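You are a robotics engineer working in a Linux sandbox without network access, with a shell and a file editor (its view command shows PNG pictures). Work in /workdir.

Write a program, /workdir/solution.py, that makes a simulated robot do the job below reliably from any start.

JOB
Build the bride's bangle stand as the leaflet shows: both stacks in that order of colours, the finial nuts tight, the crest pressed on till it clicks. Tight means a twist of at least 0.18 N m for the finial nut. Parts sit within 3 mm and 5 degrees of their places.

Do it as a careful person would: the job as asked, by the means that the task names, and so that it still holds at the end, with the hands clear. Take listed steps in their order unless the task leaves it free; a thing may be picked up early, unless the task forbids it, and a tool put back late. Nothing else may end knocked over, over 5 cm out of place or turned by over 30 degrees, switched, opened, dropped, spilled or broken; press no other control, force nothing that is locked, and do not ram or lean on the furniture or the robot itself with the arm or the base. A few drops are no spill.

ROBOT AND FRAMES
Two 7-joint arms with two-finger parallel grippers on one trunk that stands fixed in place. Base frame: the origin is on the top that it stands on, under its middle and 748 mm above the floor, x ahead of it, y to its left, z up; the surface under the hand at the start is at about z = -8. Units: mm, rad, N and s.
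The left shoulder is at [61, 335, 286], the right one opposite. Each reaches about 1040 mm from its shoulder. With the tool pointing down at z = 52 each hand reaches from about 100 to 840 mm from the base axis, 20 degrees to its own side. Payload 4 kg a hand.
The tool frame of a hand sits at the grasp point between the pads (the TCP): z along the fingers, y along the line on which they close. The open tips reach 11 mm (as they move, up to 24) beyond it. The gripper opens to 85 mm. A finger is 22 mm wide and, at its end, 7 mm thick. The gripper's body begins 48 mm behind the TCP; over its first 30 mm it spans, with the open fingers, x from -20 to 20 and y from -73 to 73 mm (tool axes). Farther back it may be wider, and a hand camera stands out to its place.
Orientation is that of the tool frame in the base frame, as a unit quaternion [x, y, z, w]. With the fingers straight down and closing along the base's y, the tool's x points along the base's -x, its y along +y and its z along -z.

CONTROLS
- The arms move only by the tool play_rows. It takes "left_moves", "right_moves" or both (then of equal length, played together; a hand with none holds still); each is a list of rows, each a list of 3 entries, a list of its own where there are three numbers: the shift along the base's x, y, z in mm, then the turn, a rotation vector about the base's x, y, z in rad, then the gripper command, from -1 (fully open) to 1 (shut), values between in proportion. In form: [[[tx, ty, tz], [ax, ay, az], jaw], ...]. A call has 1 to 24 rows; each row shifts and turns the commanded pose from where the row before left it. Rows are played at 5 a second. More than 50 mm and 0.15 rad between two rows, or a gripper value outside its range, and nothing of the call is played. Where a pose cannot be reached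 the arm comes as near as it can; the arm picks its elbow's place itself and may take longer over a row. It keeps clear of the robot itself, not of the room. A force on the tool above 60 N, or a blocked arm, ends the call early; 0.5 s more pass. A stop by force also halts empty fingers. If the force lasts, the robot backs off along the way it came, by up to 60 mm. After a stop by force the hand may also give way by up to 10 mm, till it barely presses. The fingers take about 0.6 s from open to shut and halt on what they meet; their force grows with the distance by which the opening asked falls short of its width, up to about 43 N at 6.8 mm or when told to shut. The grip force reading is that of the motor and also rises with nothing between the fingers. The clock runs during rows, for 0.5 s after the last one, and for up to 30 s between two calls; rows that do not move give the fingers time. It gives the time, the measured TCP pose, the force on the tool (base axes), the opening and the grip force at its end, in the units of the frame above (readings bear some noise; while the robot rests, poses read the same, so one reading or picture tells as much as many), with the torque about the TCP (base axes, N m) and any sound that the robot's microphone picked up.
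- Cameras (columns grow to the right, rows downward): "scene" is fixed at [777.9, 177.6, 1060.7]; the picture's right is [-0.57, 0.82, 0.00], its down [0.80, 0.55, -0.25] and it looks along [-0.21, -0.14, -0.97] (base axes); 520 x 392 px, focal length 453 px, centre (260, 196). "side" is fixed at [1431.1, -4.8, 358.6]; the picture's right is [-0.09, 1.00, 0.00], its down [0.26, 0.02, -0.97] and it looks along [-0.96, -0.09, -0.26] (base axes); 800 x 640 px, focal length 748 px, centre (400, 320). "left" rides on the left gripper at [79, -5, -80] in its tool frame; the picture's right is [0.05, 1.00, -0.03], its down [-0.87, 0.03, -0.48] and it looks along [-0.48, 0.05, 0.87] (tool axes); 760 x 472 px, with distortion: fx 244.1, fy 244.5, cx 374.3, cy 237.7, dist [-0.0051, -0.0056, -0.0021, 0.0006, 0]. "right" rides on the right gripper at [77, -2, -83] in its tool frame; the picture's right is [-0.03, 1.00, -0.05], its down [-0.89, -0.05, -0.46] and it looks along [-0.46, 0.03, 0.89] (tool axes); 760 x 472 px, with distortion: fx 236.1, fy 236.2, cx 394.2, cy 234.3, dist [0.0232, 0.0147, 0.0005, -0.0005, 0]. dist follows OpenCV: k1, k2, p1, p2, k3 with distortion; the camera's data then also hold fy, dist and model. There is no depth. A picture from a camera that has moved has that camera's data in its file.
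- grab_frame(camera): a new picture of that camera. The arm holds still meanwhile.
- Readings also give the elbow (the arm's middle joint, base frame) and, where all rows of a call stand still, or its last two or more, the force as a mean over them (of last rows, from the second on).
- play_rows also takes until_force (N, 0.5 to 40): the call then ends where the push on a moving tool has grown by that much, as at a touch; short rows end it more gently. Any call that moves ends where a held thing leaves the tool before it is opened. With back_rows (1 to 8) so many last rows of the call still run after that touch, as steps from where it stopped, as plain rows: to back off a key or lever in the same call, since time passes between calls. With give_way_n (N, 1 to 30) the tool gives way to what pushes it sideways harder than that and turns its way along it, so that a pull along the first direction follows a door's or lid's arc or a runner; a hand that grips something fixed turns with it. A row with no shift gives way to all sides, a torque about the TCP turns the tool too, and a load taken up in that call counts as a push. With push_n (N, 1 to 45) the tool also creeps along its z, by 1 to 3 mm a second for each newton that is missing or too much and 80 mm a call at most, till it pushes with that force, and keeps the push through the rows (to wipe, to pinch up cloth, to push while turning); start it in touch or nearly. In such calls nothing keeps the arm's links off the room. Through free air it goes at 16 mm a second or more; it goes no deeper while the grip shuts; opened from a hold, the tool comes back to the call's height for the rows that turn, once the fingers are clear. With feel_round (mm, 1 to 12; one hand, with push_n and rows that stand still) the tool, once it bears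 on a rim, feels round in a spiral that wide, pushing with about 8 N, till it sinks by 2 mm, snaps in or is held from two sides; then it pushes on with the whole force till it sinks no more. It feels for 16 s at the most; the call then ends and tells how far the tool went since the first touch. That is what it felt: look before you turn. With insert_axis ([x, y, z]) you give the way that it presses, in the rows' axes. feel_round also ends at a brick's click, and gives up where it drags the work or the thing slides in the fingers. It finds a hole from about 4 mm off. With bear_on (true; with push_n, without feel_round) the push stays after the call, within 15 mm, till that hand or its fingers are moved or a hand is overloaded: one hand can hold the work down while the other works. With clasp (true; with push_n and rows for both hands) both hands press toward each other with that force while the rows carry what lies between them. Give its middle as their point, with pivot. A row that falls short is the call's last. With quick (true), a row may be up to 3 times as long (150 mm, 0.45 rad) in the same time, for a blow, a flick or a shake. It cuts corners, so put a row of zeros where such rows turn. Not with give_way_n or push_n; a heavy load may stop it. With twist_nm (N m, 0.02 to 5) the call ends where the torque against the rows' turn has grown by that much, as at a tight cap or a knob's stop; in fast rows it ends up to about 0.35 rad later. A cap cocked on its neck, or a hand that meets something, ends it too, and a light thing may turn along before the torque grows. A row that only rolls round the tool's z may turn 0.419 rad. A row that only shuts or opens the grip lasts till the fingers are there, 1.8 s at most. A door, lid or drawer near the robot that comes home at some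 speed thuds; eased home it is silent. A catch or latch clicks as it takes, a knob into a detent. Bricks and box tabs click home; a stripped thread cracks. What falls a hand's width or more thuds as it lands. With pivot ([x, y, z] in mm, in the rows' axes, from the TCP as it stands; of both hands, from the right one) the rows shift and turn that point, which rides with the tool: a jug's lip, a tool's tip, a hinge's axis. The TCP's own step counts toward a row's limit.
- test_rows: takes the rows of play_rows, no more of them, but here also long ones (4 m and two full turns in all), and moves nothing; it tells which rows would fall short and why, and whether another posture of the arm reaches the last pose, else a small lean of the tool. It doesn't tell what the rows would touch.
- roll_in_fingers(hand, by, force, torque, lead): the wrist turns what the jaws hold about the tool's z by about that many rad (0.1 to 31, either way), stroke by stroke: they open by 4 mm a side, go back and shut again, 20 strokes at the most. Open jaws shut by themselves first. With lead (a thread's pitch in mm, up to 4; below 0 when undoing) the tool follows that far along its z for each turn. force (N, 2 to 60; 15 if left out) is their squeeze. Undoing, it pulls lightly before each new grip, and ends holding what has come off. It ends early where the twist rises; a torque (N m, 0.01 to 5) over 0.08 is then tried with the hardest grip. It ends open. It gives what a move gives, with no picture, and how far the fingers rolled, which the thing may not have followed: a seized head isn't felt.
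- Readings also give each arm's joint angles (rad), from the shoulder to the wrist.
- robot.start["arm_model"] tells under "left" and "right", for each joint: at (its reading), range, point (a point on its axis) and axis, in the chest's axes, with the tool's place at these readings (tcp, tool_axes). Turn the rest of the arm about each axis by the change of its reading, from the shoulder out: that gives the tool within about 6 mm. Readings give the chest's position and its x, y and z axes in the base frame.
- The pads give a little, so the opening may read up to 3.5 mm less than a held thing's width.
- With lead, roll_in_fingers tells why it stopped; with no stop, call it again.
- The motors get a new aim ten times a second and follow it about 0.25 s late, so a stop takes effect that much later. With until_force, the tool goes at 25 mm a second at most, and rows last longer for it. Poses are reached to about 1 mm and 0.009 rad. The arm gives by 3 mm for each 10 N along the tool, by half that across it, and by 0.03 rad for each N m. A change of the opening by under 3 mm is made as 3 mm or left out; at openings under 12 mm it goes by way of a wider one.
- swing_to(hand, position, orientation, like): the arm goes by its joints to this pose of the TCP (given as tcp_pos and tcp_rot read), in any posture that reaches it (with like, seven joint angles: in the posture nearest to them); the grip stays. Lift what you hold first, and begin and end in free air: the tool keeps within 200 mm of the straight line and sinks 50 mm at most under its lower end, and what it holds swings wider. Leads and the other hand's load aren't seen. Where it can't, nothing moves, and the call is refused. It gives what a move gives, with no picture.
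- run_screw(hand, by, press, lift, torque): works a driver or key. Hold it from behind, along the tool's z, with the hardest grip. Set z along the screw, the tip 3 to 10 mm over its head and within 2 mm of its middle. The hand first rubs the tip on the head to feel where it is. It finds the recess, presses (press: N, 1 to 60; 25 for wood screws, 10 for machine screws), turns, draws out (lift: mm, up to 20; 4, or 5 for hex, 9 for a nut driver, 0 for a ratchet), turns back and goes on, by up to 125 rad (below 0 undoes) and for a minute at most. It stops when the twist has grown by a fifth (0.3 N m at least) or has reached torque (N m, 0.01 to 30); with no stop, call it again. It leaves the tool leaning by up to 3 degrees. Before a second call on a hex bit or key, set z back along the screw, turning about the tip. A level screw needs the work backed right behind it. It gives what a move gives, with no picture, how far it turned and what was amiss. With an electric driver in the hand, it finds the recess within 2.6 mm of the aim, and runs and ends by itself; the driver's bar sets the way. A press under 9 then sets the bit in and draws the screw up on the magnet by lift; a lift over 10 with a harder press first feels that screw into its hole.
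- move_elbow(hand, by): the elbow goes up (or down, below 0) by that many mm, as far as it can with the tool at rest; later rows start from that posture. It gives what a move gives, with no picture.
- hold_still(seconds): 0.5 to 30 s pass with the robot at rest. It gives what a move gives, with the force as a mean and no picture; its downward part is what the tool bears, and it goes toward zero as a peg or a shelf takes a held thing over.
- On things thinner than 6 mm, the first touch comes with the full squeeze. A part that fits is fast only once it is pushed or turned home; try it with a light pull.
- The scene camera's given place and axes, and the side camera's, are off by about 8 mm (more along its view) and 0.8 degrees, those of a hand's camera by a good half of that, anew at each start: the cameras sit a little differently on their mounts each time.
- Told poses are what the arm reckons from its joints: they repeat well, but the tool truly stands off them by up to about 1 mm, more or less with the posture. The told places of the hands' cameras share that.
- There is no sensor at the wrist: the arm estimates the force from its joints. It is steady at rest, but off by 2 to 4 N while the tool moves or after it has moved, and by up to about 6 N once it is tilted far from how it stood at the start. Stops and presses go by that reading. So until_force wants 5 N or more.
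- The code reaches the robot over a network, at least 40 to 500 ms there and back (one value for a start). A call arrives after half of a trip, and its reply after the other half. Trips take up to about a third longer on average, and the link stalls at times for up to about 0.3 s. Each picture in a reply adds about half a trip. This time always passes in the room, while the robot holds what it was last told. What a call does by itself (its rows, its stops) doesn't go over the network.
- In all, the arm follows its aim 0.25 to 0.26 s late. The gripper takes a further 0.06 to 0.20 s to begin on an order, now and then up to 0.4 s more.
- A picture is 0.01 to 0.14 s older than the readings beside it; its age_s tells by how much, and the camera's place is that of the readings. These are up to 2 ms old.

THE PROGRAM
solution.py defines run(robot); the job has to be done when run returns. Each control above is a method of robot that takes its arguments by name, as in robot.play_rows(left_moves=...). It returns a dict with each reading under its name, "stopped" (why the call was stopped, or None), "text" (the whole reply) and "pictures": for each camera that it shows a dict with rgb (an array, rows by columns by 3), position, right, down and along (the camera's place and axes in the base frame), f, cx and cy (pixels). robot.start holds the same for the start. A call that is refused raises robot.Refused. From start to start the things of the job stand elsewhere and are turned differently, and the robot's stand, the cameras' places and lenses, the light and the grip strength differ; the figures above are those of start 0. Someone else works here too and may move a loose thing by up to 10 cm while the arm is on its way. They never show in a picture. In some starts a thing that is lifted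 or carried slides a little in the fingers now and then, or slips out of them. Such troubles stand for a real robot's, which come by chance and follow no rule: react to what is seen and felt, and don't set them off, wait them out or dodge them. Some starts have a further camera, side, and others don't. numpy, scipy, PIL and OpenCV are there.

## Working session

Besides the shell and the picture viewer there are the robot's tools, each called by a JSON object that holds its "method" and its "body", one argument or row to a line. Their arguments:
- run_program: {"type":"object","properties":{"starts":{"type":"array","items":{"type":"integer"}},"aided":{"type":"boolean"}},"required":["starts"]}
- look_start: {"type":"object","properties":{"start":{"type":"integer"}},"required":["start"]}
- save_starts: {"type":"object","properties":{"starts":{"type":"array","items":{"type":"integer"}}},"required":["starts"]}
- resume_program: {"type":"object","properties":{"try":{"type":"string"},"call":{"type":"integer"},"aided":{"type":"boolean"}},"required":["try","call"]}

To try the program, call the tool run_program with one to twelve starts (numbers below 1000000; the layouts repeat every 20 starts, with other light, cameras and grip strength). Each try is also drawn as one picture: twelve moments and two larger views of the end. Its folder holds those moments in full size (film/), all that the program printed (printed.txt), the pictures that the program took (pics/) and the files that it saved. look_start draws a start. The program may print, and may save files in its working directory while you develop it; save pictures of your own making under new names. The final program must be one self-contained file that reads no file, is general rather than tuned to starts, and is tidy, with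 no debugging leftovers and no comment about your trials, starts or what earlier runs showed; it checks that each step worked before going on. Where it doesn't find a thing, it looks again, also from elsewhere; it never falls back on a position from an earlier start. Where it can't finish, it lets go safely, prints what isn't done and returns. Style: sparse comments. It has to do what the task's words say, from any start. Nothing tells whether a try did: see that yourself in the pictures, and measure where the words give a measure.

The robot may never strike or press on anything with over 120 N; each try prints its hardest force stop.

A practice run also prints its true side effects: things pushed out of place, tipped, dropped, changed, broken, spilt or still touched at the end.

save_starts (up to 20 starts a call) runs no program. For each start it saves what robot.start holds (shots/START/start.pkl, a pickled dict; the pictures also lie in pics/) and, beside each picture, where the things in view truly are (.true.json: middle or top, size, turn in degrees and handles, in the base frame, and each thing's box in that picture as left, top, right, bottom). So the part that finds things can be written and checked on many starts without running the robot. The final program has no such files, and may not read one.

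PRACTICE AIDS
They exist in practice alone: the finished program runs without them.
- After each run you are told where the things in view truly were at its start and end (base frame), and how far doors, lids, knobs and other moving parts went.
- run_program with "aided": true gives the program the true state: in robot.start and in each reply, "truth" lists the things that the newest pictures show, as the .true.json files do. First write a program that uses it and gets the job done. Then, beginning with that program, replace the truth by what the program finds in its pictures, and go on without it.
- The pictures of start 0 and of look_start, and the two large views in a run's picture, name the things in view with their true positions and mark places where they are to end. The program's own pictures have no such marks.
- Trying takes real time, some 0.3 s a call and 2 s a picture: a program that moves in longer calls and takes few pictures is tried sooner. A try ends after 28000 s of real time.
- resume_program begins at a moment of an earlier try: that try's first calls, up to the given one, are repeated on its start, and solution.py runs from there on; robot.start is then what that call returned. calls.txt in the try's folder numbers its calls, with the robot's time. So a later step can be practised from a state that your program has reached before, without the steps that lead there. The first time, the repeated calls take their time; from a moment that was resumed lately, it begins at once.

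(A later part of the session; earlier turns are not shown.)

```bash
cd /workdir && cat src/k_job.py src/z_main.py src/a_zdev.py exp/stress.py; cat t21.py job0.py
```

```text
# ---------------------------------------------------------------- the job

TRIES = 14
POSTS = (-POST_OFFSET, POST_OFFSET)
THREAD_PITCH, THREAD_RUN = 1.0, 4.8
STROKE = 2.8
TWIST_WANTED = 0.27  # well over the 0.18 N m asked for, since the reading scatters


class Job(Handler):
    def __init__(self, robot):
        super().__init__(robot)
        self.order = []
        self.rolled = dict.fromkeys(POSTS, 0.0)

    def seat(self, x, z, entry, **options):
        s = self.scene.size
        return Seat(self.scene.base, pose((s * x, 0, s * z)), s * entry + 7, **options)

    def stands(self, thing):
        """Where a nut or the crest can be stood upright, to be taken from above."""
        if thing.kind == "nut":
            return self.resting_seats(thing, UPRIGHT)
        s = self.scene.size
        holders = [Seat(holder, pose(s * HOLDER_HEIGHT * EZ), s * PIN_LENGTH + 7) for holder in self.scene.of("holder")]
        return holders or [self.seat(0, BAR_TOP + 2, PIN_LENGTH, pitch=180)]

    def fetch(self, kind, seat):
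        """Picks up a part of the kind in a grasp that serves for the seat."""
        scene = self.scene

        def remoteness(thing):
            across = (thing.p - scene.base.p)[1] * self.cell.active.side < 0 and scene.base.distance(thing.middle[None])[0] > 50
            return norm((thing.p - scene.base.p)[:2]) + 150 * across - 500 * (kind == "nut" and thing.axis[2] > 0.9)

        for helped in range(4):
            if not scene.loose(kind):
                self.cell.seek(kind)
            things = sorted(scene.loose(kind), key=remoteness)
            goals = {thing: self.stands(thing) if kind in ("nut", "crest") and thing.axis[2] < 0.97 else [seat] for thing in things}
            moves = (self.plan(thing, goals[thing]) for thing in things)
            move = next((move for move in moves if move and (helped or move.cost < AWKWARD)), None)
            if not move:
                log("   REARRANGE", kind) #DEV
                thing = self.inspect(things[0], None)[0]
                direct = self.plan(thing, goals[things[0]])
                move = direct if direct and direct.cost < AWKWARD else cheapest([direct, self.rearrange(thing, goals[things[0]])])
            if not move:
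                break
            move = self.take(move)
            if move.seat is seat:
                return move
            self.set_down(move)
            self.cell.seek_missing()
        raise Trouble(f"the {NAMES[kind]} cannot be grasped")

    def fit_part(self, kind, seat, push_home):
        """Fetches a part, works it into the seat with push_home, lets go and looks that it sits."""
        move = self.fetch(kind, seat)
        arm = move.arm
        try:
            for _ in range(3):
                tool = self.bring(move)
                if push_home(arm, tool, seat):
                    break
                log("   NOT HOME") #DEV
                arm.rise(tool[2, 3] + seat.entry + 15 - arm.T[2, 3], 6)
            else:
                raise Trouble(f"the {NAMES[kind]} does not go into its place")
        except Slipped:
            log("   SLIPPED", move.thing.middle) #DEV
            self.withdraw(arm)
            if norm((move.thing.p - seat.T[:3, 3])[:2]) > 45 or kind == "crest":
                raise
        else:
            self.release(arm)
        self.confirm(move.thing, seat)

    def slide_on_posts(self, arm, tool, seat):
        """Lowers a bored part over the post's tip, feeling for it if it bears on the tip, and on down."""
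        if self.lower(arm, shifted(tool, max(seat.entry - 25, 5) * EZ), 2.5) > 2.5:
            self.feel_for_hole(arm)
        return self.lower(arm, pose((*arm.T[:2, 3], tool[2, 3] + 0.5), tool[:3, :3]), 5) < 5

    def slide_on_roll(self, arm, tool, seat):
        """Takes a bangle as far down its roll as the hand has room; it slides the rest."""
        early = lowest_release(tool[None], hand_spheres(arm.width + 3), self.cell.obstacles(), seat)[0][0]
        log("   early", early) #DEV
        return self.lower(arm, shifted(tool, (early + 1) * EZ), 5) < 10

    def set_on_thread(self, arm, tool, seat):
        if self.lower(arm, shifted(tool, -3 * EZ), 2) > 5:
            self.feel_for_hole(arm)
        return arm.T[2, 3] - tool[2, 3] < 2.5

    def press_in(self, arm, tool, seat):
        """Presses the crest's pin into the bar, harder and harder, till it clicks."""
        self.cell.sounds = ""
        if self.lower(arm, shifted(tool, -EZ), 1.5) > 6.5:
            self.feel_for_hole(arm)
        for force in (15, 25, 35, 45, 45):
            if self.cell.heard("snap", "click") or arm.T[2, 3] - tool[2, 3] > 5.5:
                break
            arm.play([STILL] * 7, push_n=force)
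            log("   press", force, (arm.T - tool)[:3, 3]) #DEV
        return self.cell.heard("snap", "click")

    def fit_roll(self, x):
        self.fit_part("roll", self.seat(x, PLATE_TOP + ROLL_LENGTH / 2, POST_TOP - PLATE_TOP), self.slide_on_posts)

    def fit_bangle(self, x, layer):
        colour = self.order[layer]
        floor = PLATE_TOP + sum(RING_HEIGHT[below] for below in self.order[:layer])
        self.fit_part(colour, self.seat(x, floor + RING_HEIGHT[colour] / 2, POST_TOP - floor, slide=60.0), self.slide_on_roll)

    def fit_bar(self):
        seat = self.seat(0, BAR_TOP - BAR_HALF[2], POST_TOP - PLATE_TOP - ROLL_LENGTH, pitch=180)
        self.fit_part("bar", seat, self.slide_on_posts)

    def fit_crest(self):
        self.fit_part("crest", self.seat(0, BAR_TOP, PIN_LENGTH, pitch=180), self.press_in)

    def fit_nut(self, x):
        seat = self.seat(x, BAR_TOP, 40, wound_up=True)
        if not self.nut_on(seat):
            self.rolled[x] = 0.0
            start = self.seat(x, BAR_TOP + THREAD_RUN, POST_TOP - BAR_TOP - THREAD_RUN)
            self.fit_part("nut", start, self.set_on_thread)
        nut = self.nut_on(seat)
        arm, tool = self.reach_round(nut, seat)
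        if not self.run_down(arm, tool, x):
            self.scene.mislay(nut)
            raise Trouble("the finial nut has come off its post")
        tight = self.tighten(arm, tool)
        self.withdraw(arm)
        if self.cell.heard("crack"):
            raise Trouble("a thread has cracked")
        if not tight:
            raise Trouble("the finial nut does not get tight")
        self.confirm(nut, seat)

    def nut_on(self, seat):
        return next((part for part in self.scene.fitted if part.kind == "nut" and gap(part.T, seat.T)[0] < 20), None)

    def reach_round(self, nut, seat):
        """Brings open fingers above a started nut. Returns the arm and the tool pose for the nut run down."""
        def can_roll(arm, tool, q):
            qs = arm.chain.follow(q, [tool @ pose(R=rotmat(a * EZ)) for a in np.linspace(0, STROKE, 12)])
            return arm.passable(qs, self.scene.of("leaflet", "robot"), 10)

        width, ways = grasps(nut, np.eye(4), self.scene.size)[0]
        hold, others = inv(ways[0][1]), [thing for thing in self.scene.things if thing is not nut]
        options = [(cost + (arm is not self.cell.active), arm, tool, q) for arm in self.cell.arms
                   for cost, tool, q in zip(*landings(arm, seat, hold, width, others))
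                   if np.isfinite(cost) and can_roll(arm, tool, q)]
        if not options:
            raise NoWay("the finial nut is out of reach")
        _, arm, tool, q = min(options, key=lambda option: option[0])
        self.cell.use(arm)
        arm.opening = 60.0
        hover = shifted(tool, seat.entry * EZ)
        arm.travel(shifted(hover, 15 * EZ), q)
        views = [self.cell.look_aside(arm, hover, nut.p)]
        arm.travel(hover, q)
        self.cell.track_base(views + [arm.look()], arm)
        tool = seat.tool(hold, tool)
        arm.opening = width + 13
        arm.travel(shifted(tool, seat.entry * EZ), q)
        if self.lower(arm, shifted(tool, THREAD_RUN * EZ), 5) > 3:
            raise Trouble("the fingers met something beside the finial nut")
        return arm, tool

    def run_down(self, arm, tool, x):
        """Spins the nut down its thread till the twist rises; False if the fingers find no nut."""
        def roll(by):
            reply = self.cell.call("roll_in_fingers", hand=arm.name, by=by, torque=0.07, lead=float(np.sign(by)) * THREAD_PITCH)
            self.rolled[x] += np.sign(by) * abs(reply["fingers rolled"])
            log("   rolled", self.rolled[x], (arm.T - tool)[:3, 3], arm.q, arm.width) #DEV
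            return reply

        whole = 2 * np.pi * THREAD_RUN / THREAD_PITCH
        for _ in range(round(2 * whole / STROKE)):
            arm.move(shifted(tool, THREAD_RUN * max(1 - self.rolled[x] / whole, 0) * EZ), 0.5)
            reply = roll(STROKE)
            if arm.width < 2 * NUT_RADIUS:
                return False
            if reply["stopped"] and self.rolled[x] > 0.7 * whole:
                break
            if reply["stopped"] and reply["fingers rolled"] < 1:
                roll(-STROKE / 2)
                arm.set_jaws(arm.opening)
        return True

    def tighten(self, arm, tool):
        """Turns the nut on in small steps, bearing down to keep the base from turning, till the twist is enough."""
        def step(**options):
            centring = np.append((tool - arm.T)[:2, 3] / 2, 0)
            arm.play([(centring, -0.04 * EZ)] * 2 + [STILL] * 2, **options)
            return arm.reading("ft_torque")[2]

        loose = arm.opening
        for _ in range(3):
            arm.move(tool, 0.5)
            idle = np.mean([step() for _ in range(3)] + [0])
            arm.set_jaws(0)
            twists = []
            while len(twists) < 6 or (len(twists) < 14 and np.mean(twists[-2:]) < TWIST_WANTED):
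                twists.append(step(push_n=7) - idle)
                log("   twist", twists[-1], idle, arm.width, (arm.T - tool)[:3, 3]) #DEV
            arm.set_jaws(loose)
            if np.mean(twists[-2:]) >= TWIST_WANTED:
                return True
        return False

    def find_parts(self):
        self.scene.forget()
        self.order = self.cell.read_leaflet(self.cell.survey())
        log(self.order, {k: len(self.scene.of(k)) for k in WANTED}, self.scene.size) #DEV

    def steps(self):
        yield "finding the parts", self.find_parts
        for n, x in enumerate(POSTS, 1):
            yield f"velvet roll {n}", functools.partial(self.fit_roll, x)
        for layer, (n, x) in itertools.product(range(len(LEAFLET_ICONS)), enumerate(POSTS, 1)):
            yield f"bangle {layer + 1} of stack {n}", functools.partial(self.fit_bangle, x, layer)
        yield "cross bar", self.fit_bar
        for n, x in enumerate(POSTS, 1):
            yield f"finial nut {n}", functools.partial(self.fit_nut, x)
        yield "crest", self.fit_crest

    def attempt(self, step):
        for left in range(TRIES - 1, -1, -1):
            try:
                if left < TRIES - 1:
                    self.recover()
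                self.cell.seek_missing()
                return step()
            except Trouble:
                log("   TROUBLE", traceback.format_exc(limit=-3).replace("\n", " ")[-330:]); print(_D['calls'], traceback.format_exc().splitlines()[-1][11:100]) #DEV
                if not left:
                    raise

    def finish(self):
        """Empties the hands and takes them clear."""
        for arm in sorted(self.cell.arms, key=lambda arm: arm is not self.cell.active):
            with contextlib.suppress(Trouble):
                if arm.load or arm.width > arm.opening + 2:
                    self.recover()
            with contextlib.suppress(Trouble):
                if arm.load:
                    self.lower(arm, pose((*arm.T[:2, 3], self.scene.level), arm.T[:3, :3]), 5)
                    self.release(arm)
            with contextlib.suppress(Trouble):
                if arm.T[2, 3] < OVERHEAD:
                    self.withdraw(arm)
                    self.cell.park(arm)

    def save(self, k): #DEV
        c = self.cell #DEV
        pickle.dump(dict(k=k, call=_D['calls'], start=c.robot.start, state=c.state, scene=dump_scene(self.scene), order=self.order, active=c.active.name, arms=[(a.mount, a.cast, a.opening, a.hold, a.load and [t for t in self.scene.things if t.kind not in ('table', 'robot')].index(a.load)) for a in c.arms]), open(f"ck_{k}_{_D['calls']}.pkl", 'wb')) #DEV
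        log("== checkpoint", k) #DEV

def restore(robot, path): #DEV
    d = pickle.load(open(path, 'rb')); now = robot.start; robot.start = d['start']; job = Job(robot); c = job.cell #DEV
    c.state.update(d['state']); c.state.update(now); load_scene(c.scene, d['scene']); job.order = d['order']; _D['calls'] = d['call']; job.k0 = d['k'] #DEV
    for a, (a.mount, a.cast, a.opening, a.hold, i) in zip(c.arms, d['arms']): #DEV
        a.load = None if i is None else [t for t in c.scene.things if t.kind not in ('table', 'robot')][i] #DEV
        if a.name == d['active']: c.active = a #DEV
    return job #DEV


def run(robot):
    robot = Spy(robot) #DEV
    job = Job(robot)
    steps = list(job.steps())
    try:
        while steps:
            len(steps) < 19 and job.save(18 - len(steps)); log("==", steps[0][0]) #DEV
            job.attempt(steps[0][1])
            steps.pop(0)
        print("The bangle stand is built.")
    except Trouble as trouble:
        print(f"Stopped because {trouble}. Not done: {', '.join(name for name, _ in steps)}.")
    except Exception: log(traceback.format_exc()); print(traceback.format_exc()[-400:]) #DEV
    finally:
        job.finish()
    log("END", len(steps), time.process_time(), resource.getrusage(0).ru_maxrss) #DEV
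import pickle, time, os, traceback, resource #DEV
np.set_printoptions(precision=2, suppress=True, linewidth=200); cv2.setNumThreads(1) #DEV
_T0 = time.time(); _D = {'n': 0, 't': 0, 'f': None, 'calls': 0} #DEV
def log(*a): #DEV
    print(f"[{_D['calls']} {_D['t']:.0f}s {time.time() - _T0:.0f}r]", *[round(float(x), 2) if isinstance(x, (float, np.floating)) else x for x in a], file=_D['f'], flush=True) #DEV
def keep_view(arm, picture, view): #DEV
    view.n = _D['calls'] #DEV
    with open('views.pkl', 'ab') as f: pickle.dump(dict(n=view.n, hand=arm.name, mount=arm.mount, cast=arm.cast, T=arm.T, width=arm.width, q=arm.q, hold=arm.hold, load=arm.load and arm.load.kind, things=[(t.kind, t.T) for t in arm.cell.obstacles()], size=arm.cell.scene.size), f) #DEV
class Spy: #DEV
    def __init__(self, robot): self.r = robot; self.start = robot.start; self.Refused = robot.Refused; _D['f'] = open('log.txt', 'w'); self.g = open('replies.txt', 'w') #DEV
    def __getattr__(self, name): #DEV
        def f(**kw): #DEV
            _D['calls'] += 1; r = getattr(self.r, name)(**kw); _D['t'] = r.get('t', _D['t']) #DEV
            print('#', _D['calls'], name, {k: (len(v), np.sum([x[0] for x in v], 0), v[-1][2]) if k.endswith('moves') else v for k, v in kw.items() if k not in ('like', 'orientation')}, '\n', r['text'] if name != 'grab_frame' else '', file=self.g, flush=True) #DEV
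            return r #DEV
        return f #DEV
def dump_scene(S): return dict(size=S.size, top=S.top, wood=S.wood, rests=S.bar_rests, things=[(t.kind, t.T, t.body.bounds.high, t.berth, t.quality, t in S.fitted) for t in S.things]) #DEV
def load_scene(S, d): #DEV
    S.things = [t for t in S.things if t.kind in ('table', 'robot')]; S.resize(d['size']); S.top = d['top']; S.wood = d.get('wood'); S.bar_rests = d.get('rests'); S.fitted = [] #DEV
    for kind, T, high, berth, q, fitted in d['things']: #DEV
        if kind == 'table': S.table.T = T #DEV
        if kind in ('table', 'robot', 'rest'): continue #DEV
        body = S.kit[kind] if kind in S.kit else make_sheet(high[0] / 210) if kind == 'leaflet' else make_easel(S.leaflet, 0).body if kind == 'easel' else Body(Prism(rectangle(*high[:2]), 0, high[2])) #DEV
        t = Thing(kind, body, T, berth, q); S.things.append(t); S.fitted += [t] * fitted #DEV
        if kind in ('base', 'leaflet'): setattr(S, kind, t) #DEV
    return S #DEV

class Dropper:
    def __init__(self, robot):
        self.r = robot; self.start = robot.start; self.Refused = robot.Refused; self.left = 0
        self.rng = np.random.default_rng(int(robot.start['pictures']['left']['rgb'].sum()))
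    def __getattr__(self, name): return getattr(self.r, name)
    def play_rows(self, **kw):
        arm = self.job.cell.active
        if arm and arm.load and len(kw) == 1 and self.left and self.rng.random() < (0.12 if arm.load.kind in COLOURS else 0.2):
            (key, rows), = kw.items(); k = self.rng.integers(len(rows)); jaw = rows[0][2]; wide = 1 - (arm.width + 5) / 42.5
            self.left -= 1
            self.r.play_rows(**{key: (rows[:k] + [[a, b, wide] for a, b, _ in (rows[k:] + [[[0, 0, 0]] * 3] * 3)[:3]])[-24:]})
            r = self.r.play_rows(**{key: [[[0, 0, 0], [0, 0, 0], jaw]]})
            log("DROP", arm.load.kind, r[arm.name + '_tcp_pos'])
            return r
        return self.r.play_rows(**kw)

def run(robot):
    robot = Dropper(Spy(robot))
    job = robot.job = Job(robot)
    whole = job.fit_nut
    def fit_nut(x):
        if x > 0 and robot.start['pictures']['left']['rgb'].sum() % 3 == 0: return whole(x)
        job.fit_part("nut", job.seat(x, BAR_TOP + THREAD_RUN, POST_TOP - BAR_TOP - THREAD_RUN), job.set_on_thread)
    job.fit_nut = fit_nut
    steps = list(job.steps())
    try:
        while steps:
            len(steps) < 19 and job.save(18 - len(steps)); log("==", steps[0][0])
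            robot.left = 1 if 'bangle' in steps[0][0] else 2
            for left in range(7, -1, -1):
                try:
                    if left < 7: job.recover()
                    job.cell.seek_missing(); steps[0][1](); break
                except Trouble as t:
                    log("   TROUBLE", traceback.format_exc(limit=-3).replace("\n", " ")[-330:])
                    if not left: raise
            steps.pop(0)
        print("built")
    except Trouble as trouble:
        print(f"{_D['calls']} Stopped because {trouble}: {steps[0][0]}")
    except Exception: log(traceback.format_exc()); print(traceback.format_exc()[-400:])
    finally:
        job.finish()
    log("END", len(steps), time.process_time(), resource.getrusage(0).ru_maxrss)
from job0 import *
job,c,S,d=job_at(R_('start49'),13)
t=S.loose('gold')[0]; print(t.p,c.active.name,[(x.kind,x.p.round()) for x in S.loose(*WANTED)])
w,ways=grasps(t,rest_frames(t)[0],S.size)[0]; tools=np.array([x[1] for x in ways]); lean=angle(tools[:,:3,2],-EZ).round()
g=room_above(tools,hand_spheres(w-2),S.of(*GROUND),[0])[:,0]; o=room_above(tools,hand_spheres(w+9),[t],[0])[:,0]
for a in c.arms:
    cost=a.best_postures(np.stack([shifted(tools, 60 * EZ), tools], 1), S.things)[0]
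    for l in set(lean): k=lean==l; print(a.name,l,np.isfinite(cost[k]).sum(),cost[k].min(),g[k].max(),o[k].max())
x=job.seat(50.5,100,40,slide=60.)
m=job.plan(t,[x]); print(m and (m.cost,m.arm.name)); print(S.free_spots(t,30))
m=job.rearrange(t,[x]); print(m and (m.cost,m.arm.name))
from fake import *
def job_at(run,k):
    S,d=ck(run,k); F=Fake(0); F.start=d['start']; job=Job(F); c=job.cell; c.state.update(d['state']); load_scene(c.scene,d['scene']); job.order=d['order']
    c.active=[a for a in c.arms if a.name==d['active']][0]
    for a,x in zip(c.arms,d['arms']): a.mount,a.cast=x[:2]
    return job,c,c.scene,d
```

```bash
cd /workdir && cat src/b_kin.py; sed -n 1,330p src/f_scene.py
```

```text
# ---------------------------------------------------------------- kinematics

class Chain:
    """Kinematics of one arm; all methods take batches."""

    def __init__(self, model, chest):
        self.limits = np.array(model["range"])
        self.points = apply(chest, model["point"])
        self.axes = unit(np.array(model["axis"]) @ chest[:3, :3].T)
        self.tool = chest @ frame(model["tcp"], *np.array(model["tool_axes"])[[2, 0]])
        points, axes, tool = self.forward(-np.array([model["at"]]))
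        self.points, self.axes, self.tool = points[0], axes[0], tool[0]
        self.signs = np.sign(self.axes[:, 1] + self.axes[:, 2])
        z = self.points[:, 2]
        self.shoulder = np.append(self.points[0, :2], z[1])
        self.lengths = z[3] - z[1], z[5] - z[3], self.tool[2, 3] - z[5]

    def forward(self, q):
        n = len(q)
        R, t = np.tile(np.eye(3), (n, 1, 1)), np.zeros((n, 3))
        points, axes = np.empty((n, 7, 3)), np.empty((n, 7, 3))
        for j in range(7):
            points[:, j], axes[:, j] = R @ self.points[j] + t, R @ self.axes[j]
            R = R @ rotmat(q[:, j, None] * self.axes[j])
            t = points[:, j] - R @ self.points[j]
        T = np.tile(np.eye(4), (n, 1, 1))
        T[:, :3, :3], T[:, :3, 3] = R, t
        return points, axes, T @ self.tool

    def settle(self, q, T, steps=6):
        """The postures near q that put the tool at T."""
        q = np.array(q, float)
        for _ in range(steps):
            points, axes, now = self.forward(q)
            miss = np.concatenate([(T[..., :3, 3] - now[:, :3, 3]) / 300,
                                   rotvec(T[..., :3, :3] @ now[:, :3, :3].swapaxes(1, 2))], 1)
            J = np.concatenate([np.cross(axes, now[:, None, :3, 3] - points) / 300, axes], 2)
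            step = J @ np.linalg.solve(J.swapaxes(1, 2) @ J + 1e-4 * np.eye(6), miss[..., None])
            q += np.clip(step[..., 0], -0.4, 0.4)
        return q

    def follow(self, q, poses):
        """The postures that rows through the poses lead to: the joints move as little as they can, so the elbow drifts."""
        qs = [q]
        for T in poses:
            qs.append(self.settle(qs[-1][None], T, 3)[0])
        return np.array(qs[1:])

    def postures(self, T, swivels=(0, -20, 20, -40, 40, -60, 60, -80, 80)):
        """Rough postures (poses x swivels x 7) over the elbow's swivel."""
        upper, lower, tool = self.lengths
        n = len(T)
        swivel = np.radians(np.tile(swivels, n))
        T = np.repeat(T, len(swivels), 0)
        wrist = T[:, :3, 3] - tool * T[:, :3, 2] - self.shoulder
        d, u = norm(wrist), unit(wrist)
        q4 = np.arccos(np.clip((d * d - upper ** 2 - lower ** 2) / (2 * upper * lower), -1, 1))
        lean = np.arctan2(lower * np.sin(q4), upper + lower * np.cos(q4))[:, None]
        up = unit(EZ - u * u[:, 2:])
        out = np.cos(swivel)[:, None] * up + np.sin(swivel)[:, None] * np.cross(u, up)
        e = np.cos(lean) * u + np.sin(lean) * out
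        q1, q2 = np.arctan2(e[:, 1], e[:, 0]), np.arccos(np.clip(e[:, 2], -1, 1))
        back = np.sum(e[:, :2] * u[:, :2], 1) < 0
        q1, q2 = np.where(back, q1 - np.pi * np.sign(q1), q1), np.where(back, -q2, q2)
        R = Rotation.from_euler("ZY", np.column_stack([q1, q2]))
        bend = R.inv().apply(np.sin(lean) * u - np.cos(lean) * out)
        q3 = np.arctan2(bend[:, 1], bend[:, 0])
        R = R * Rotation.from_euler("ZY", np.column_stack([q3, q4]))
        W = R.inv().as_matrix() @ T[:, :3, :3] @ self.tool[:3, :3].T
        q = np.column_stack([q1, q2, q3, q4, np.arctan2(W[:, 1, 2], W[:, 0, 2]),
                             np.arccos(np.clip(W[:, 2, 2], -1, 1)), np.arctan2(W[:, 2, 1], -W[:, 2, 0])])
        return q.reshape(n, -1, 7) * self.signs

    def margin(self, q):
        """Distance (rad) from the nearest joint limit or from the stretched elbow."""
        room = np.minimum(q - self.limits[:, 0], self.limits[:, 1] - q).min(-1)
        return np.minimum(room, q[..., 3] - 0.3)

    def strain(self, q):
        """How awkward a posture is."""
        room = np.minimum(q - self.limits[:, 0], self.limits[:, 1] - q)
        return (6 * np.sum(np.maximum(0.55 - room, 0) ** 2, -1) + 0.25 * q[..., 2] ** 2
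                + 4 * np.maximum(0.45 - abs(q[..., 5]), 0) + 3 * np.maximum(0.8 - q[..., 3], 0)
                + 0.05 * q[..., 4] ** 2 + 4 * np.maximum(abs(q[..., 4]) - 1.5, 0) + 3 * np.maximum(0.2 - abs(q[..., 1]), 0))


# ---------------------------------------------------------------- finding things

class Plan:
    """Several views merged into one from straight above, sharp at one level."""

    def __init__(self, views, level, low, high, step, tall=()):
        self.low, self.step, self.level = np.array(low, float), step, level
        self.eye = np.array([450.0, 0.0, 1e5])
        x, y = np.meshgrid(np.arange(low[0], high[0], 4 * step), np.arange(low[1], high[1], 4 * step))
        coarse = np.stack([x + 1.5 * step, y + 1.5 * step, np.full_like(x, level)], -1)
        total, weight = 0.0, 1e-12
        for view in views:
            clear = view.open.copy()
            for thing in tall:
                for solid in thing.body.solids:
                    view.blot(clear, apply(thing.T, solid.corners()))
            fade = np.minimum(cv2.distanceTransform(np.pad(clear[1:-1, 1:-1], 1), cv2.DIST_L2, 3) / 25, 1) ** 3
            distance = norm(coarse - view.eye)
            worth = ((view.eye[2] - level) / distance) ** 10 * (300 / distance) ** 3
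            maps = cv2.resize(np.dstack([view.project(coarse), worth]).astype(np.float32), None, fx=4, fy=4)
            colours, seen = view.sample(maps[..., :2], np.dstack([np.log(view.rgb + np.float32(10)), fade]))
            share = (colours[..., 3] * seen * maps[..., 2])[..., None]
            total, weight = total + share * (colours[..., :3] - view.cast), weight + share
        self.rgb = np.clip(np.exp(total / weight) - 10, 0, 255).astype(np.float32)
        self.open = cv2.erode((weight[..., 0] > 1e-5).astype(np.uint8), np.ones((5, 5)))
        self.evidence = None

    def project(self, points):
        return (np.asarray(points)[..., :2] - self.low) / self.step

    def sample(self, pixels, image=None):
        return None, np.ones(pixels.shape[:2], bool)

    def place(self, pixels):
        return np.asarray(pixels) * self.step + self.low

    def footprint(self, things, margin):
        mask = np.zeros(self.open.shape, np.uint8)
        for thing in things:
            for solid in thing.body.solids:
                hull = cv2.convexHull(np.round(self.project(apply(thing.T, solid.corners()))).astype(np.int32))
                if thing.kind not in COLOURS:
                    cv2.fillConvexPoly(mask, hull, 1)
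                cv2.polylines(mask, [hull], True, 1, max(1, round(2 * margin / self.step)))
        return mask > 0

    def outside(self, corners):
        return cv2.fillConvexPoly(np.ones_like(self.open), np.round(self.project(corners)).astype(np.int32), 0) > 0

    def sweep(self, body, turns, likely, count, least):
        """The poses, best first, at which the outline of the body shows; likely weighs the places."""
        if self.evidence is None:
            t = structure(self)
            self.evidence = []
            for nx, ny, _ in circle(16)[:8] @ turn(EZ, 11.25):
                across = np.maximum(t @ np.float32([nx * nx, 2 * nx * ny, ny * ny]), 0)
                evidence = edge_evidence(np.sqrt(across), across / (t[..., 0] + t[..., 2] + 1e-6)) * self.open
                self.evidence.append(np.pad(cv2.GaussianBlur(evidence, (0, 0), 0.7), 130))
        rows, columns = self.open.shape
        best, which = np.zeros((rows, columns), np.float32), np.zeros((rows, columns), int)
        middle = (body.bounds.low + body.bounds.high) / 2
        for k, R in enumerate(turns):
            thing = Thing("", body, pose(np.append(self.low, 0) - R @ middle, R))
            points, runs, lengths = outline(thing, self, most=int(np.clip(1.5 * thing.reach, 36, 140)))
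            pixels, normals = on_picture(self, thing.T, points, runs)
            bins = np.round(np.arctan2(normals[:, 1], normals[:, 0]) * 8 / np.pi).astype(int) % 8
            score = np.zeros_like(best)
            for (u, v), b, length in zip(np.round(pixels).astype(int) + 130, bins, lengths):
                cv2.scaleAdd(self.evidence[b][v:v + rows, u:u + columns], float(length), score, score)
            which[score > best] = k
            np.maximum(best, score, best)
        best *= likely
        poses = []
        while len(poses) < count and best.max() > least:
            v, u = np.unravel_index(best.argmax(), best.shape)
            R = turns[which[v, u]]
            poses.append(pose(np.append(self.place((u, v)), self.level) - R @ middle, R))
            cv2.circle(best, (int(u), int(v)), round(15 / self.step), 0, -1)
        return poses


def hues(rgb, cast=0.0):
    """Log ratios of red to green and of green to blue, and log brightness."""
    c = np.log(np.asarray(rgb, np.float32) + 10) - cast
    return np.stack([c[..., 0] - c[..., 1], c[..., 1] - c[..., 2], c[..., 1]], -1)


def from_felt(h):
    return (h - hues(FELT)) * np.float32([1, 1, 0.3])


def is_velvet(h):
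    return (h[..., 1] < -0.14) & (h[..., 0] - h[..., 1] > 0.3)


def surface_hues(thing, views, others=()):
    """Hues of points spread over the thing's visible faces."""
    edges, found = thing.body.edges, [np.zeros((0, 3))]
    edges = edges[::len(edges) // 400 + 1]
    for view in views:
        sight = unit(apply(inv(thing.T), view.eye) - edges[:, :3])
        points = edges[np.sum((edges[:, 6:9] + edges[:, 9:12]) * sight, 1) > 0.3]
        points = apply(thing.T, points[:, :3] - (4.0 if thing.kind == "bar" else 0.6) * (points[:, 6:9] + points[:, 9:12]))
        for other in in_the_way(thing, [view], others):
            points = points[~hidden(points, view.eye, other, 3.0)]
        if len(points):
            colours, seen = view.sample(view.project(points)[None])
            found.append(hues(colours[seen], view.cast))
    return np.concatenate(found)


def bangle_colours(h):
    """For each bangle colour, which hues are of it."""
    warm, yellow = h[..., 0], h[..., 1]
    red = (warm > 0.3) & (warm > yellow + 0.2)
    green = (warm < -0.12) & (yellow > 0.05)
    gold = (yellow > 0.2) & (warm > 0.05) & ~red
    return {"gold": gold, "red": red, "white": ~(red | green | gold) & (h[..., 2] > 4.6), "green": green}


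def colour_name(h):
    """The bangle colour that most of the hues speak for, and their share."""
    shares = np.sum(list(bangle_colours(h).values()), 1) * [1, 1, 0.7, 1] / max(len(h), 1)
    return COLOURS[shares.argmax()], shares.max()


def blob_middles(cells, solid, least, count):
    """The middles of the largest clumps of solid cells."""
    labels, _ = ndimage.label(solid, np.ones((3, 3, 3)))
    sizes = np.bincount(labels.ravel())[1:]
    return [cells[labels == k + 1].mean(0) for k in np.argsort(-sizes)[:count] if sizes[k] > least]


def best_views(point, views, count, tall=()):
    """The nearest views that show the point, from unlike directions."""
    around = point + np.vstack([12 * circle(6), np.zeros(3)])
    worth = {}
    for view in views:
        shown = view.sample(view.project(around)[None])[1][0]
        for thing in tall if shown.any() else ():
            shown &= ~hidden(around, view.eye, thing, 3.0)
        if shown.sum() >= 3:
            worth[view] = shown.mean() ** 2 / norm(view.eye - point) ** 2
    chosen = []
    while worth and len(chosen) < count:
        view = max(worth, key=worth.get)
        if len(chosen) > 1 and norm(view.eye - point) > 1.9 * norm(chosen[0].eye - point):
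            break
        chosen.append(view)
        worth = {v: w * min(1, 0.3 + angle(v.eye - point, view.eye - point) / 25) for v, w in worth.items() if v is not view}
    return chosen


def best_rectangle(worth, near, half):
    """The rectangle of about that size that holds the most worth: middle, turn and half sides, in pixels."""
    def upright(middle, degrees, reach):
        R = turn(EZ, degrees)[:2, :2]
        return R, cv2.warpAffine(worth, np.column_stack([R, middle - R @ [reach, reach]]), (2 * reach + 1,) * 2,
                                 flags=cv2.INTER_LINEAR | cv2.WARP_INVERSE_MAP)

    def rough(degrees):
        reach = int(4.2 * half.max())
        R, image = upright(near, degrees, reach)
        inner, outer = (cv2.boxFilter(image, -1, tuple((k * half).astype(int)), normalize=False) for k in (2, 2.3))
        _, best, _, at = cv2.minMaxLoc(2 * inner - outer)
        return best, near + R @ (np.array(at) - reach), degrees

    def fine(middle, degrees):
        reach = int(1.2 * half.max())
        R, image = upright(middle, degrees, reach)
        at = np.arange(-reach, reach + 1)
        total, ends = 0.0, []
        for h, rows in zip(half, (image, image.T)):
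            gain = np.cumsum(rows[abs(at) < 0.9 * half.min()].sum(0))
            ends.append([np.argmax(np.where(abs(sign * at - h) < 0.27 * h, sign * gain, -np.inf)) for sign in (-1, 1)])
            total += np.diff(gain[ends[-1]])[0]
        return total, middle + R @ (at[ends].mean(1) + 0.5), degrees, np.ptp(at[ends], axis=1) / 2

    _, middle, degrees = max(map(rough, range(0, 180, 4)), key=lambda found: found[0])
    return max((fine(middle, degrees + more) for more in span(6, 0.3)), key=lambda found: found[0])[1:]


def colour_cast(views, felt):
    """A camera's colour cast, from spots of felt."""
    seen = []
    for view in views:
        colours, shown = view.sample(view.project(felt)[None])
        seen.append(colours[shown & (unit(view.eye - felt)[:, 2] > 0.65)])
    return np.float32(np.log((np.median(np.concatenate(seen), 0) + 10) / (FELT + 10)))


def grid(*axes):
    return np.array(list(itertools.product(*axes)), float)


def span(half, step):
    return np.arange(-(half // step), half // step + 1) * step


def search(thing, views, turns, shifts, others=(), pivot=None, doubt=0.0):
    """Puts the thing where it matches best, of all turns about its middle (or the pivot) and all shifts.

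    Doubt is what a millimetre of displacement counts against a match.
    """
    others = in_the_way(thing, views, others)
    start, pivot, best = thing.T, thing.middle if pivot is None else pivot, (-np.inf, None)
    for R in turns:
        thing.T = swung(start, R, pivot)
        scores = match(thing, views, shifts, others, most=60) - doubt * (norm(shifts) + 20 * norm(rotvec(R)))
        if scores.max() > best[0]:
            best = scores.max(), shifted(thing.T, shifts[scores.argmax()])
    thing.quality, thing.T = best


def yaws(step, end=360, first=np.eye(3)):
    return [turn(EZ, a) @ first for a in np.arange(0, end, step)]


AREA = np.array([-40.0, -740.0]), np.array([980.0, 740.0])
FELT = np.array([76.0, 76.0, 83.0])
ICON_HUES = {"gold": (0.2, 0.3), "red": (0.43, -0.06), "white": (0.04, 0.09), "green": (-0.18, 0.13)}
UPRIGHT = [np.eye(3)]
LYING = turn(EX, 90)
HALF_TURN, OTHER_END = pose(R=turn(EZ, 180)), pose(R=turn(EY, 180))
LOOSE = COLOURS + ("roll", "bar", "nut", "crest")
WANTED = {"roll": 2, "ring": 12, "bar": 1, "crest": 1, "holder": 1, "nut": 2}
FREEDOM = {"bar": FREE, "crest": FREE, "holder": SHIFT, "base": LEVEL}
LEAST_QUALITY = {"ring": 0.36, "roll": 0.4, "bar": 0.3, "crest": 0.3, "holder": 0.35, "nut": 0.33, "base": 0.3}
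GOOD_QUALITY = {"ring": 0.6, "roll": 0.55, "bar": 0.42, "crest": 0.45, "holder": 0.5, "nut": 0.5}
RESTING = {"ring": [(19, UPRIGHT)],
           "bar": [(25, yaws(3, 180)), (14, yaws(3, 180)), (30, yaws(3, 180, LYING))],
           "crest": [(13, yaws(12, first=turn(EX, 97))), (6, yaws(12, first=turn(EX, 97)))],
           "holder": [(16, UPRIGHT)],
           "nut": [(19, yaws(20, first=LYING)), (19, yaws(20, first=turn(EX, 128))), (19, UPRIGHT)]}


def family(kind):
    return "ring" if kind in COLOURS else kind


class Scene:
    """What is known of the table and the things on it."""

    def __init__(self, shoulders):
        self.fixtures = make_fixtures(shoulders)
        self.forget()

    def forget(self):
        self.table = Thing("table", Body(Box((-2000, -2000, -200), (2000, 2000, 0))), pose((0, 0, -5)))
        self.things = [self.table] + self.fixtures
        self.base = self.leaflet = self.top = self.wood = self.bar_rests = None
        self.fitted, self.missing = [], []
        self.resize(1.02)

    @property
    def level(self):
        return self.table.p[2]

    def resize(self, size):
        self.size, self.kit = size, make_kit(size)
        for thing in self.things:
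            thing.body = self.kit.get(thing.kind, thing.body)

    def of(self, *kinds):
        return [thing for thing in self.things if thing.kind in kinds or family(thing.kind) in kinds]

    def loose(self, *kinds):
        return [thing for thing in self.of(*kinds) if thing not in self.fitted]

    def mislay(self, thing):
        self.things.remove(thing)
        self.fitted = [part for part in self.fitted if part is not thing]
        self.missing.append(thing)

    def screens(self):
        return self.of("leaflet", "robot", "roll")

    def views_of(self, thing, views, count=4):
        return best_views(thing.middle, views, count, [t for t in self.screens() if t is not thing])

    def ground(self, point):
        """Height of the table, tray or base plate under the point."""
        for thing, height in [(self.base, PLATE_TOP * self.size)] + [(tray, TRAY_HEIGHT) for tray in self.of("tray")]:
            if thing and thing.distance(np.array([[point[0], point[1], self.level + 0.6 * height]]))[0] < 0:
                return self.level + height
        return self.level

    def patrol(self):
        """Spots all over the work area, in the order of a walk."""
        spots = [apply(tray.T, 0.8 * corner) for tray in self.of("tray") for corner in tray.body.solids[0].rims[0]]
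        spots += [self.base.p + way * unit(self.leaflet.axis * [1, 1, 0]) for way in (-110, 130)]
        walk = [self.base.p]
        while spots:
            walk.append(spots.pop(norm(np.array(spots) - walk[-1]).argmin()))
        return walk[1:]

    def free_spots(self, thing, radius):
        """Flat and empty places on the trays or between them, the roomiest and nearest first."""
        spots = np.concatenate([apply(tray.T, grid(span(190, 15), span(190, 15), [0])) for tray in self.of("tray")])
        hull = cv2.convexHull(np.float32([apply(t.T, t.body.bounds.corners())[:, :2] for t in self.of("tray")]).reshape(-1, 2))
        spots = spots[polygon_distance(hull[:, 0], spots) < -radius - 12]
        edge = np.min([polygon_distance(apply(t.T, t.body.solids[0].rims[0])[:, :2], spots) for t in self.of("tray")], 0)
        spots[:, 2] = self.level + TRAY_HEIGHT * (edge < 0)
        others = [t for t in self.things if t is not thing and t.kind not in GROUND]
        room = np.minimum(clearance(spots[:, None] + np.outer([5, 30], EZ), 0.0, others, 90.0), 2 * abs(edge) - radius)
        room = np.minimum(room, norm((spots - self.bar_rests)[:, :2]) - 85) - radius
        worth = np.minimum(room, 55) - 0.06 * norm(spots - self.base.p) - 0.04 * norm(spots - [480, 0, 0])
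        chosen = []
        for k in np.argsort(-worth):
            if room[k] > 12 and len(chosen) < 4 and all(norm(spots[k] - spot) > 90 for spot in chosen):
                chosen.append(spots[k])
        return chosen

    def find_leaflet(self, views, points):
        points = points[(points[:, 2] > 25) & (points[:, 2] < 275) & (norm(points[:, :2] - [300, 0]) < 600)]
        normals = np.array([R[:, 2] for R in yaws(0.5, first=turn(EY, LEAFLET_SLOPE))])
        votes = np.array([np.histogram(points @ n, np.arange(-900, 901, 2))[0] for n in normals], float)
        votes = ndimage.gaussian_filter(votes, 1.0)
        k, offset = np.unravel_index(votes.argmax(), votes.shape)
        normal, points = normals[k], points[abs(points @ normals[k] - (2 * offset - 899)) < 4]
        if len(points) < 12:
            raise Trouble("the leaflet is not in sight")
        for limit in (2.5, 1.5):
            middle = points.mean(0)
            along = np.cross(EZ, normal)
            normal = unit(normal - along * np.polyfit((points - middle) @ along, (points - middle) @ normal, 1)[0])
            points = points[np.argsort(abs((points - middle) @ normal))[:max(12, np.sum(abs((points - middle) @ normal) < limit))]]
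        T = frame(points.mean(0), normal, np.cross(EZ, normal))
        T = shifted(T, T[:3, 1] * (self.level + LEAFLET_MIDDLE - T[2, 3]) / T[2, 1])
        views = best_views(T[:3, 3], [view for view in views if unit(view.eye - T[:3, 3]) @ normal > 0.35], 8)
```

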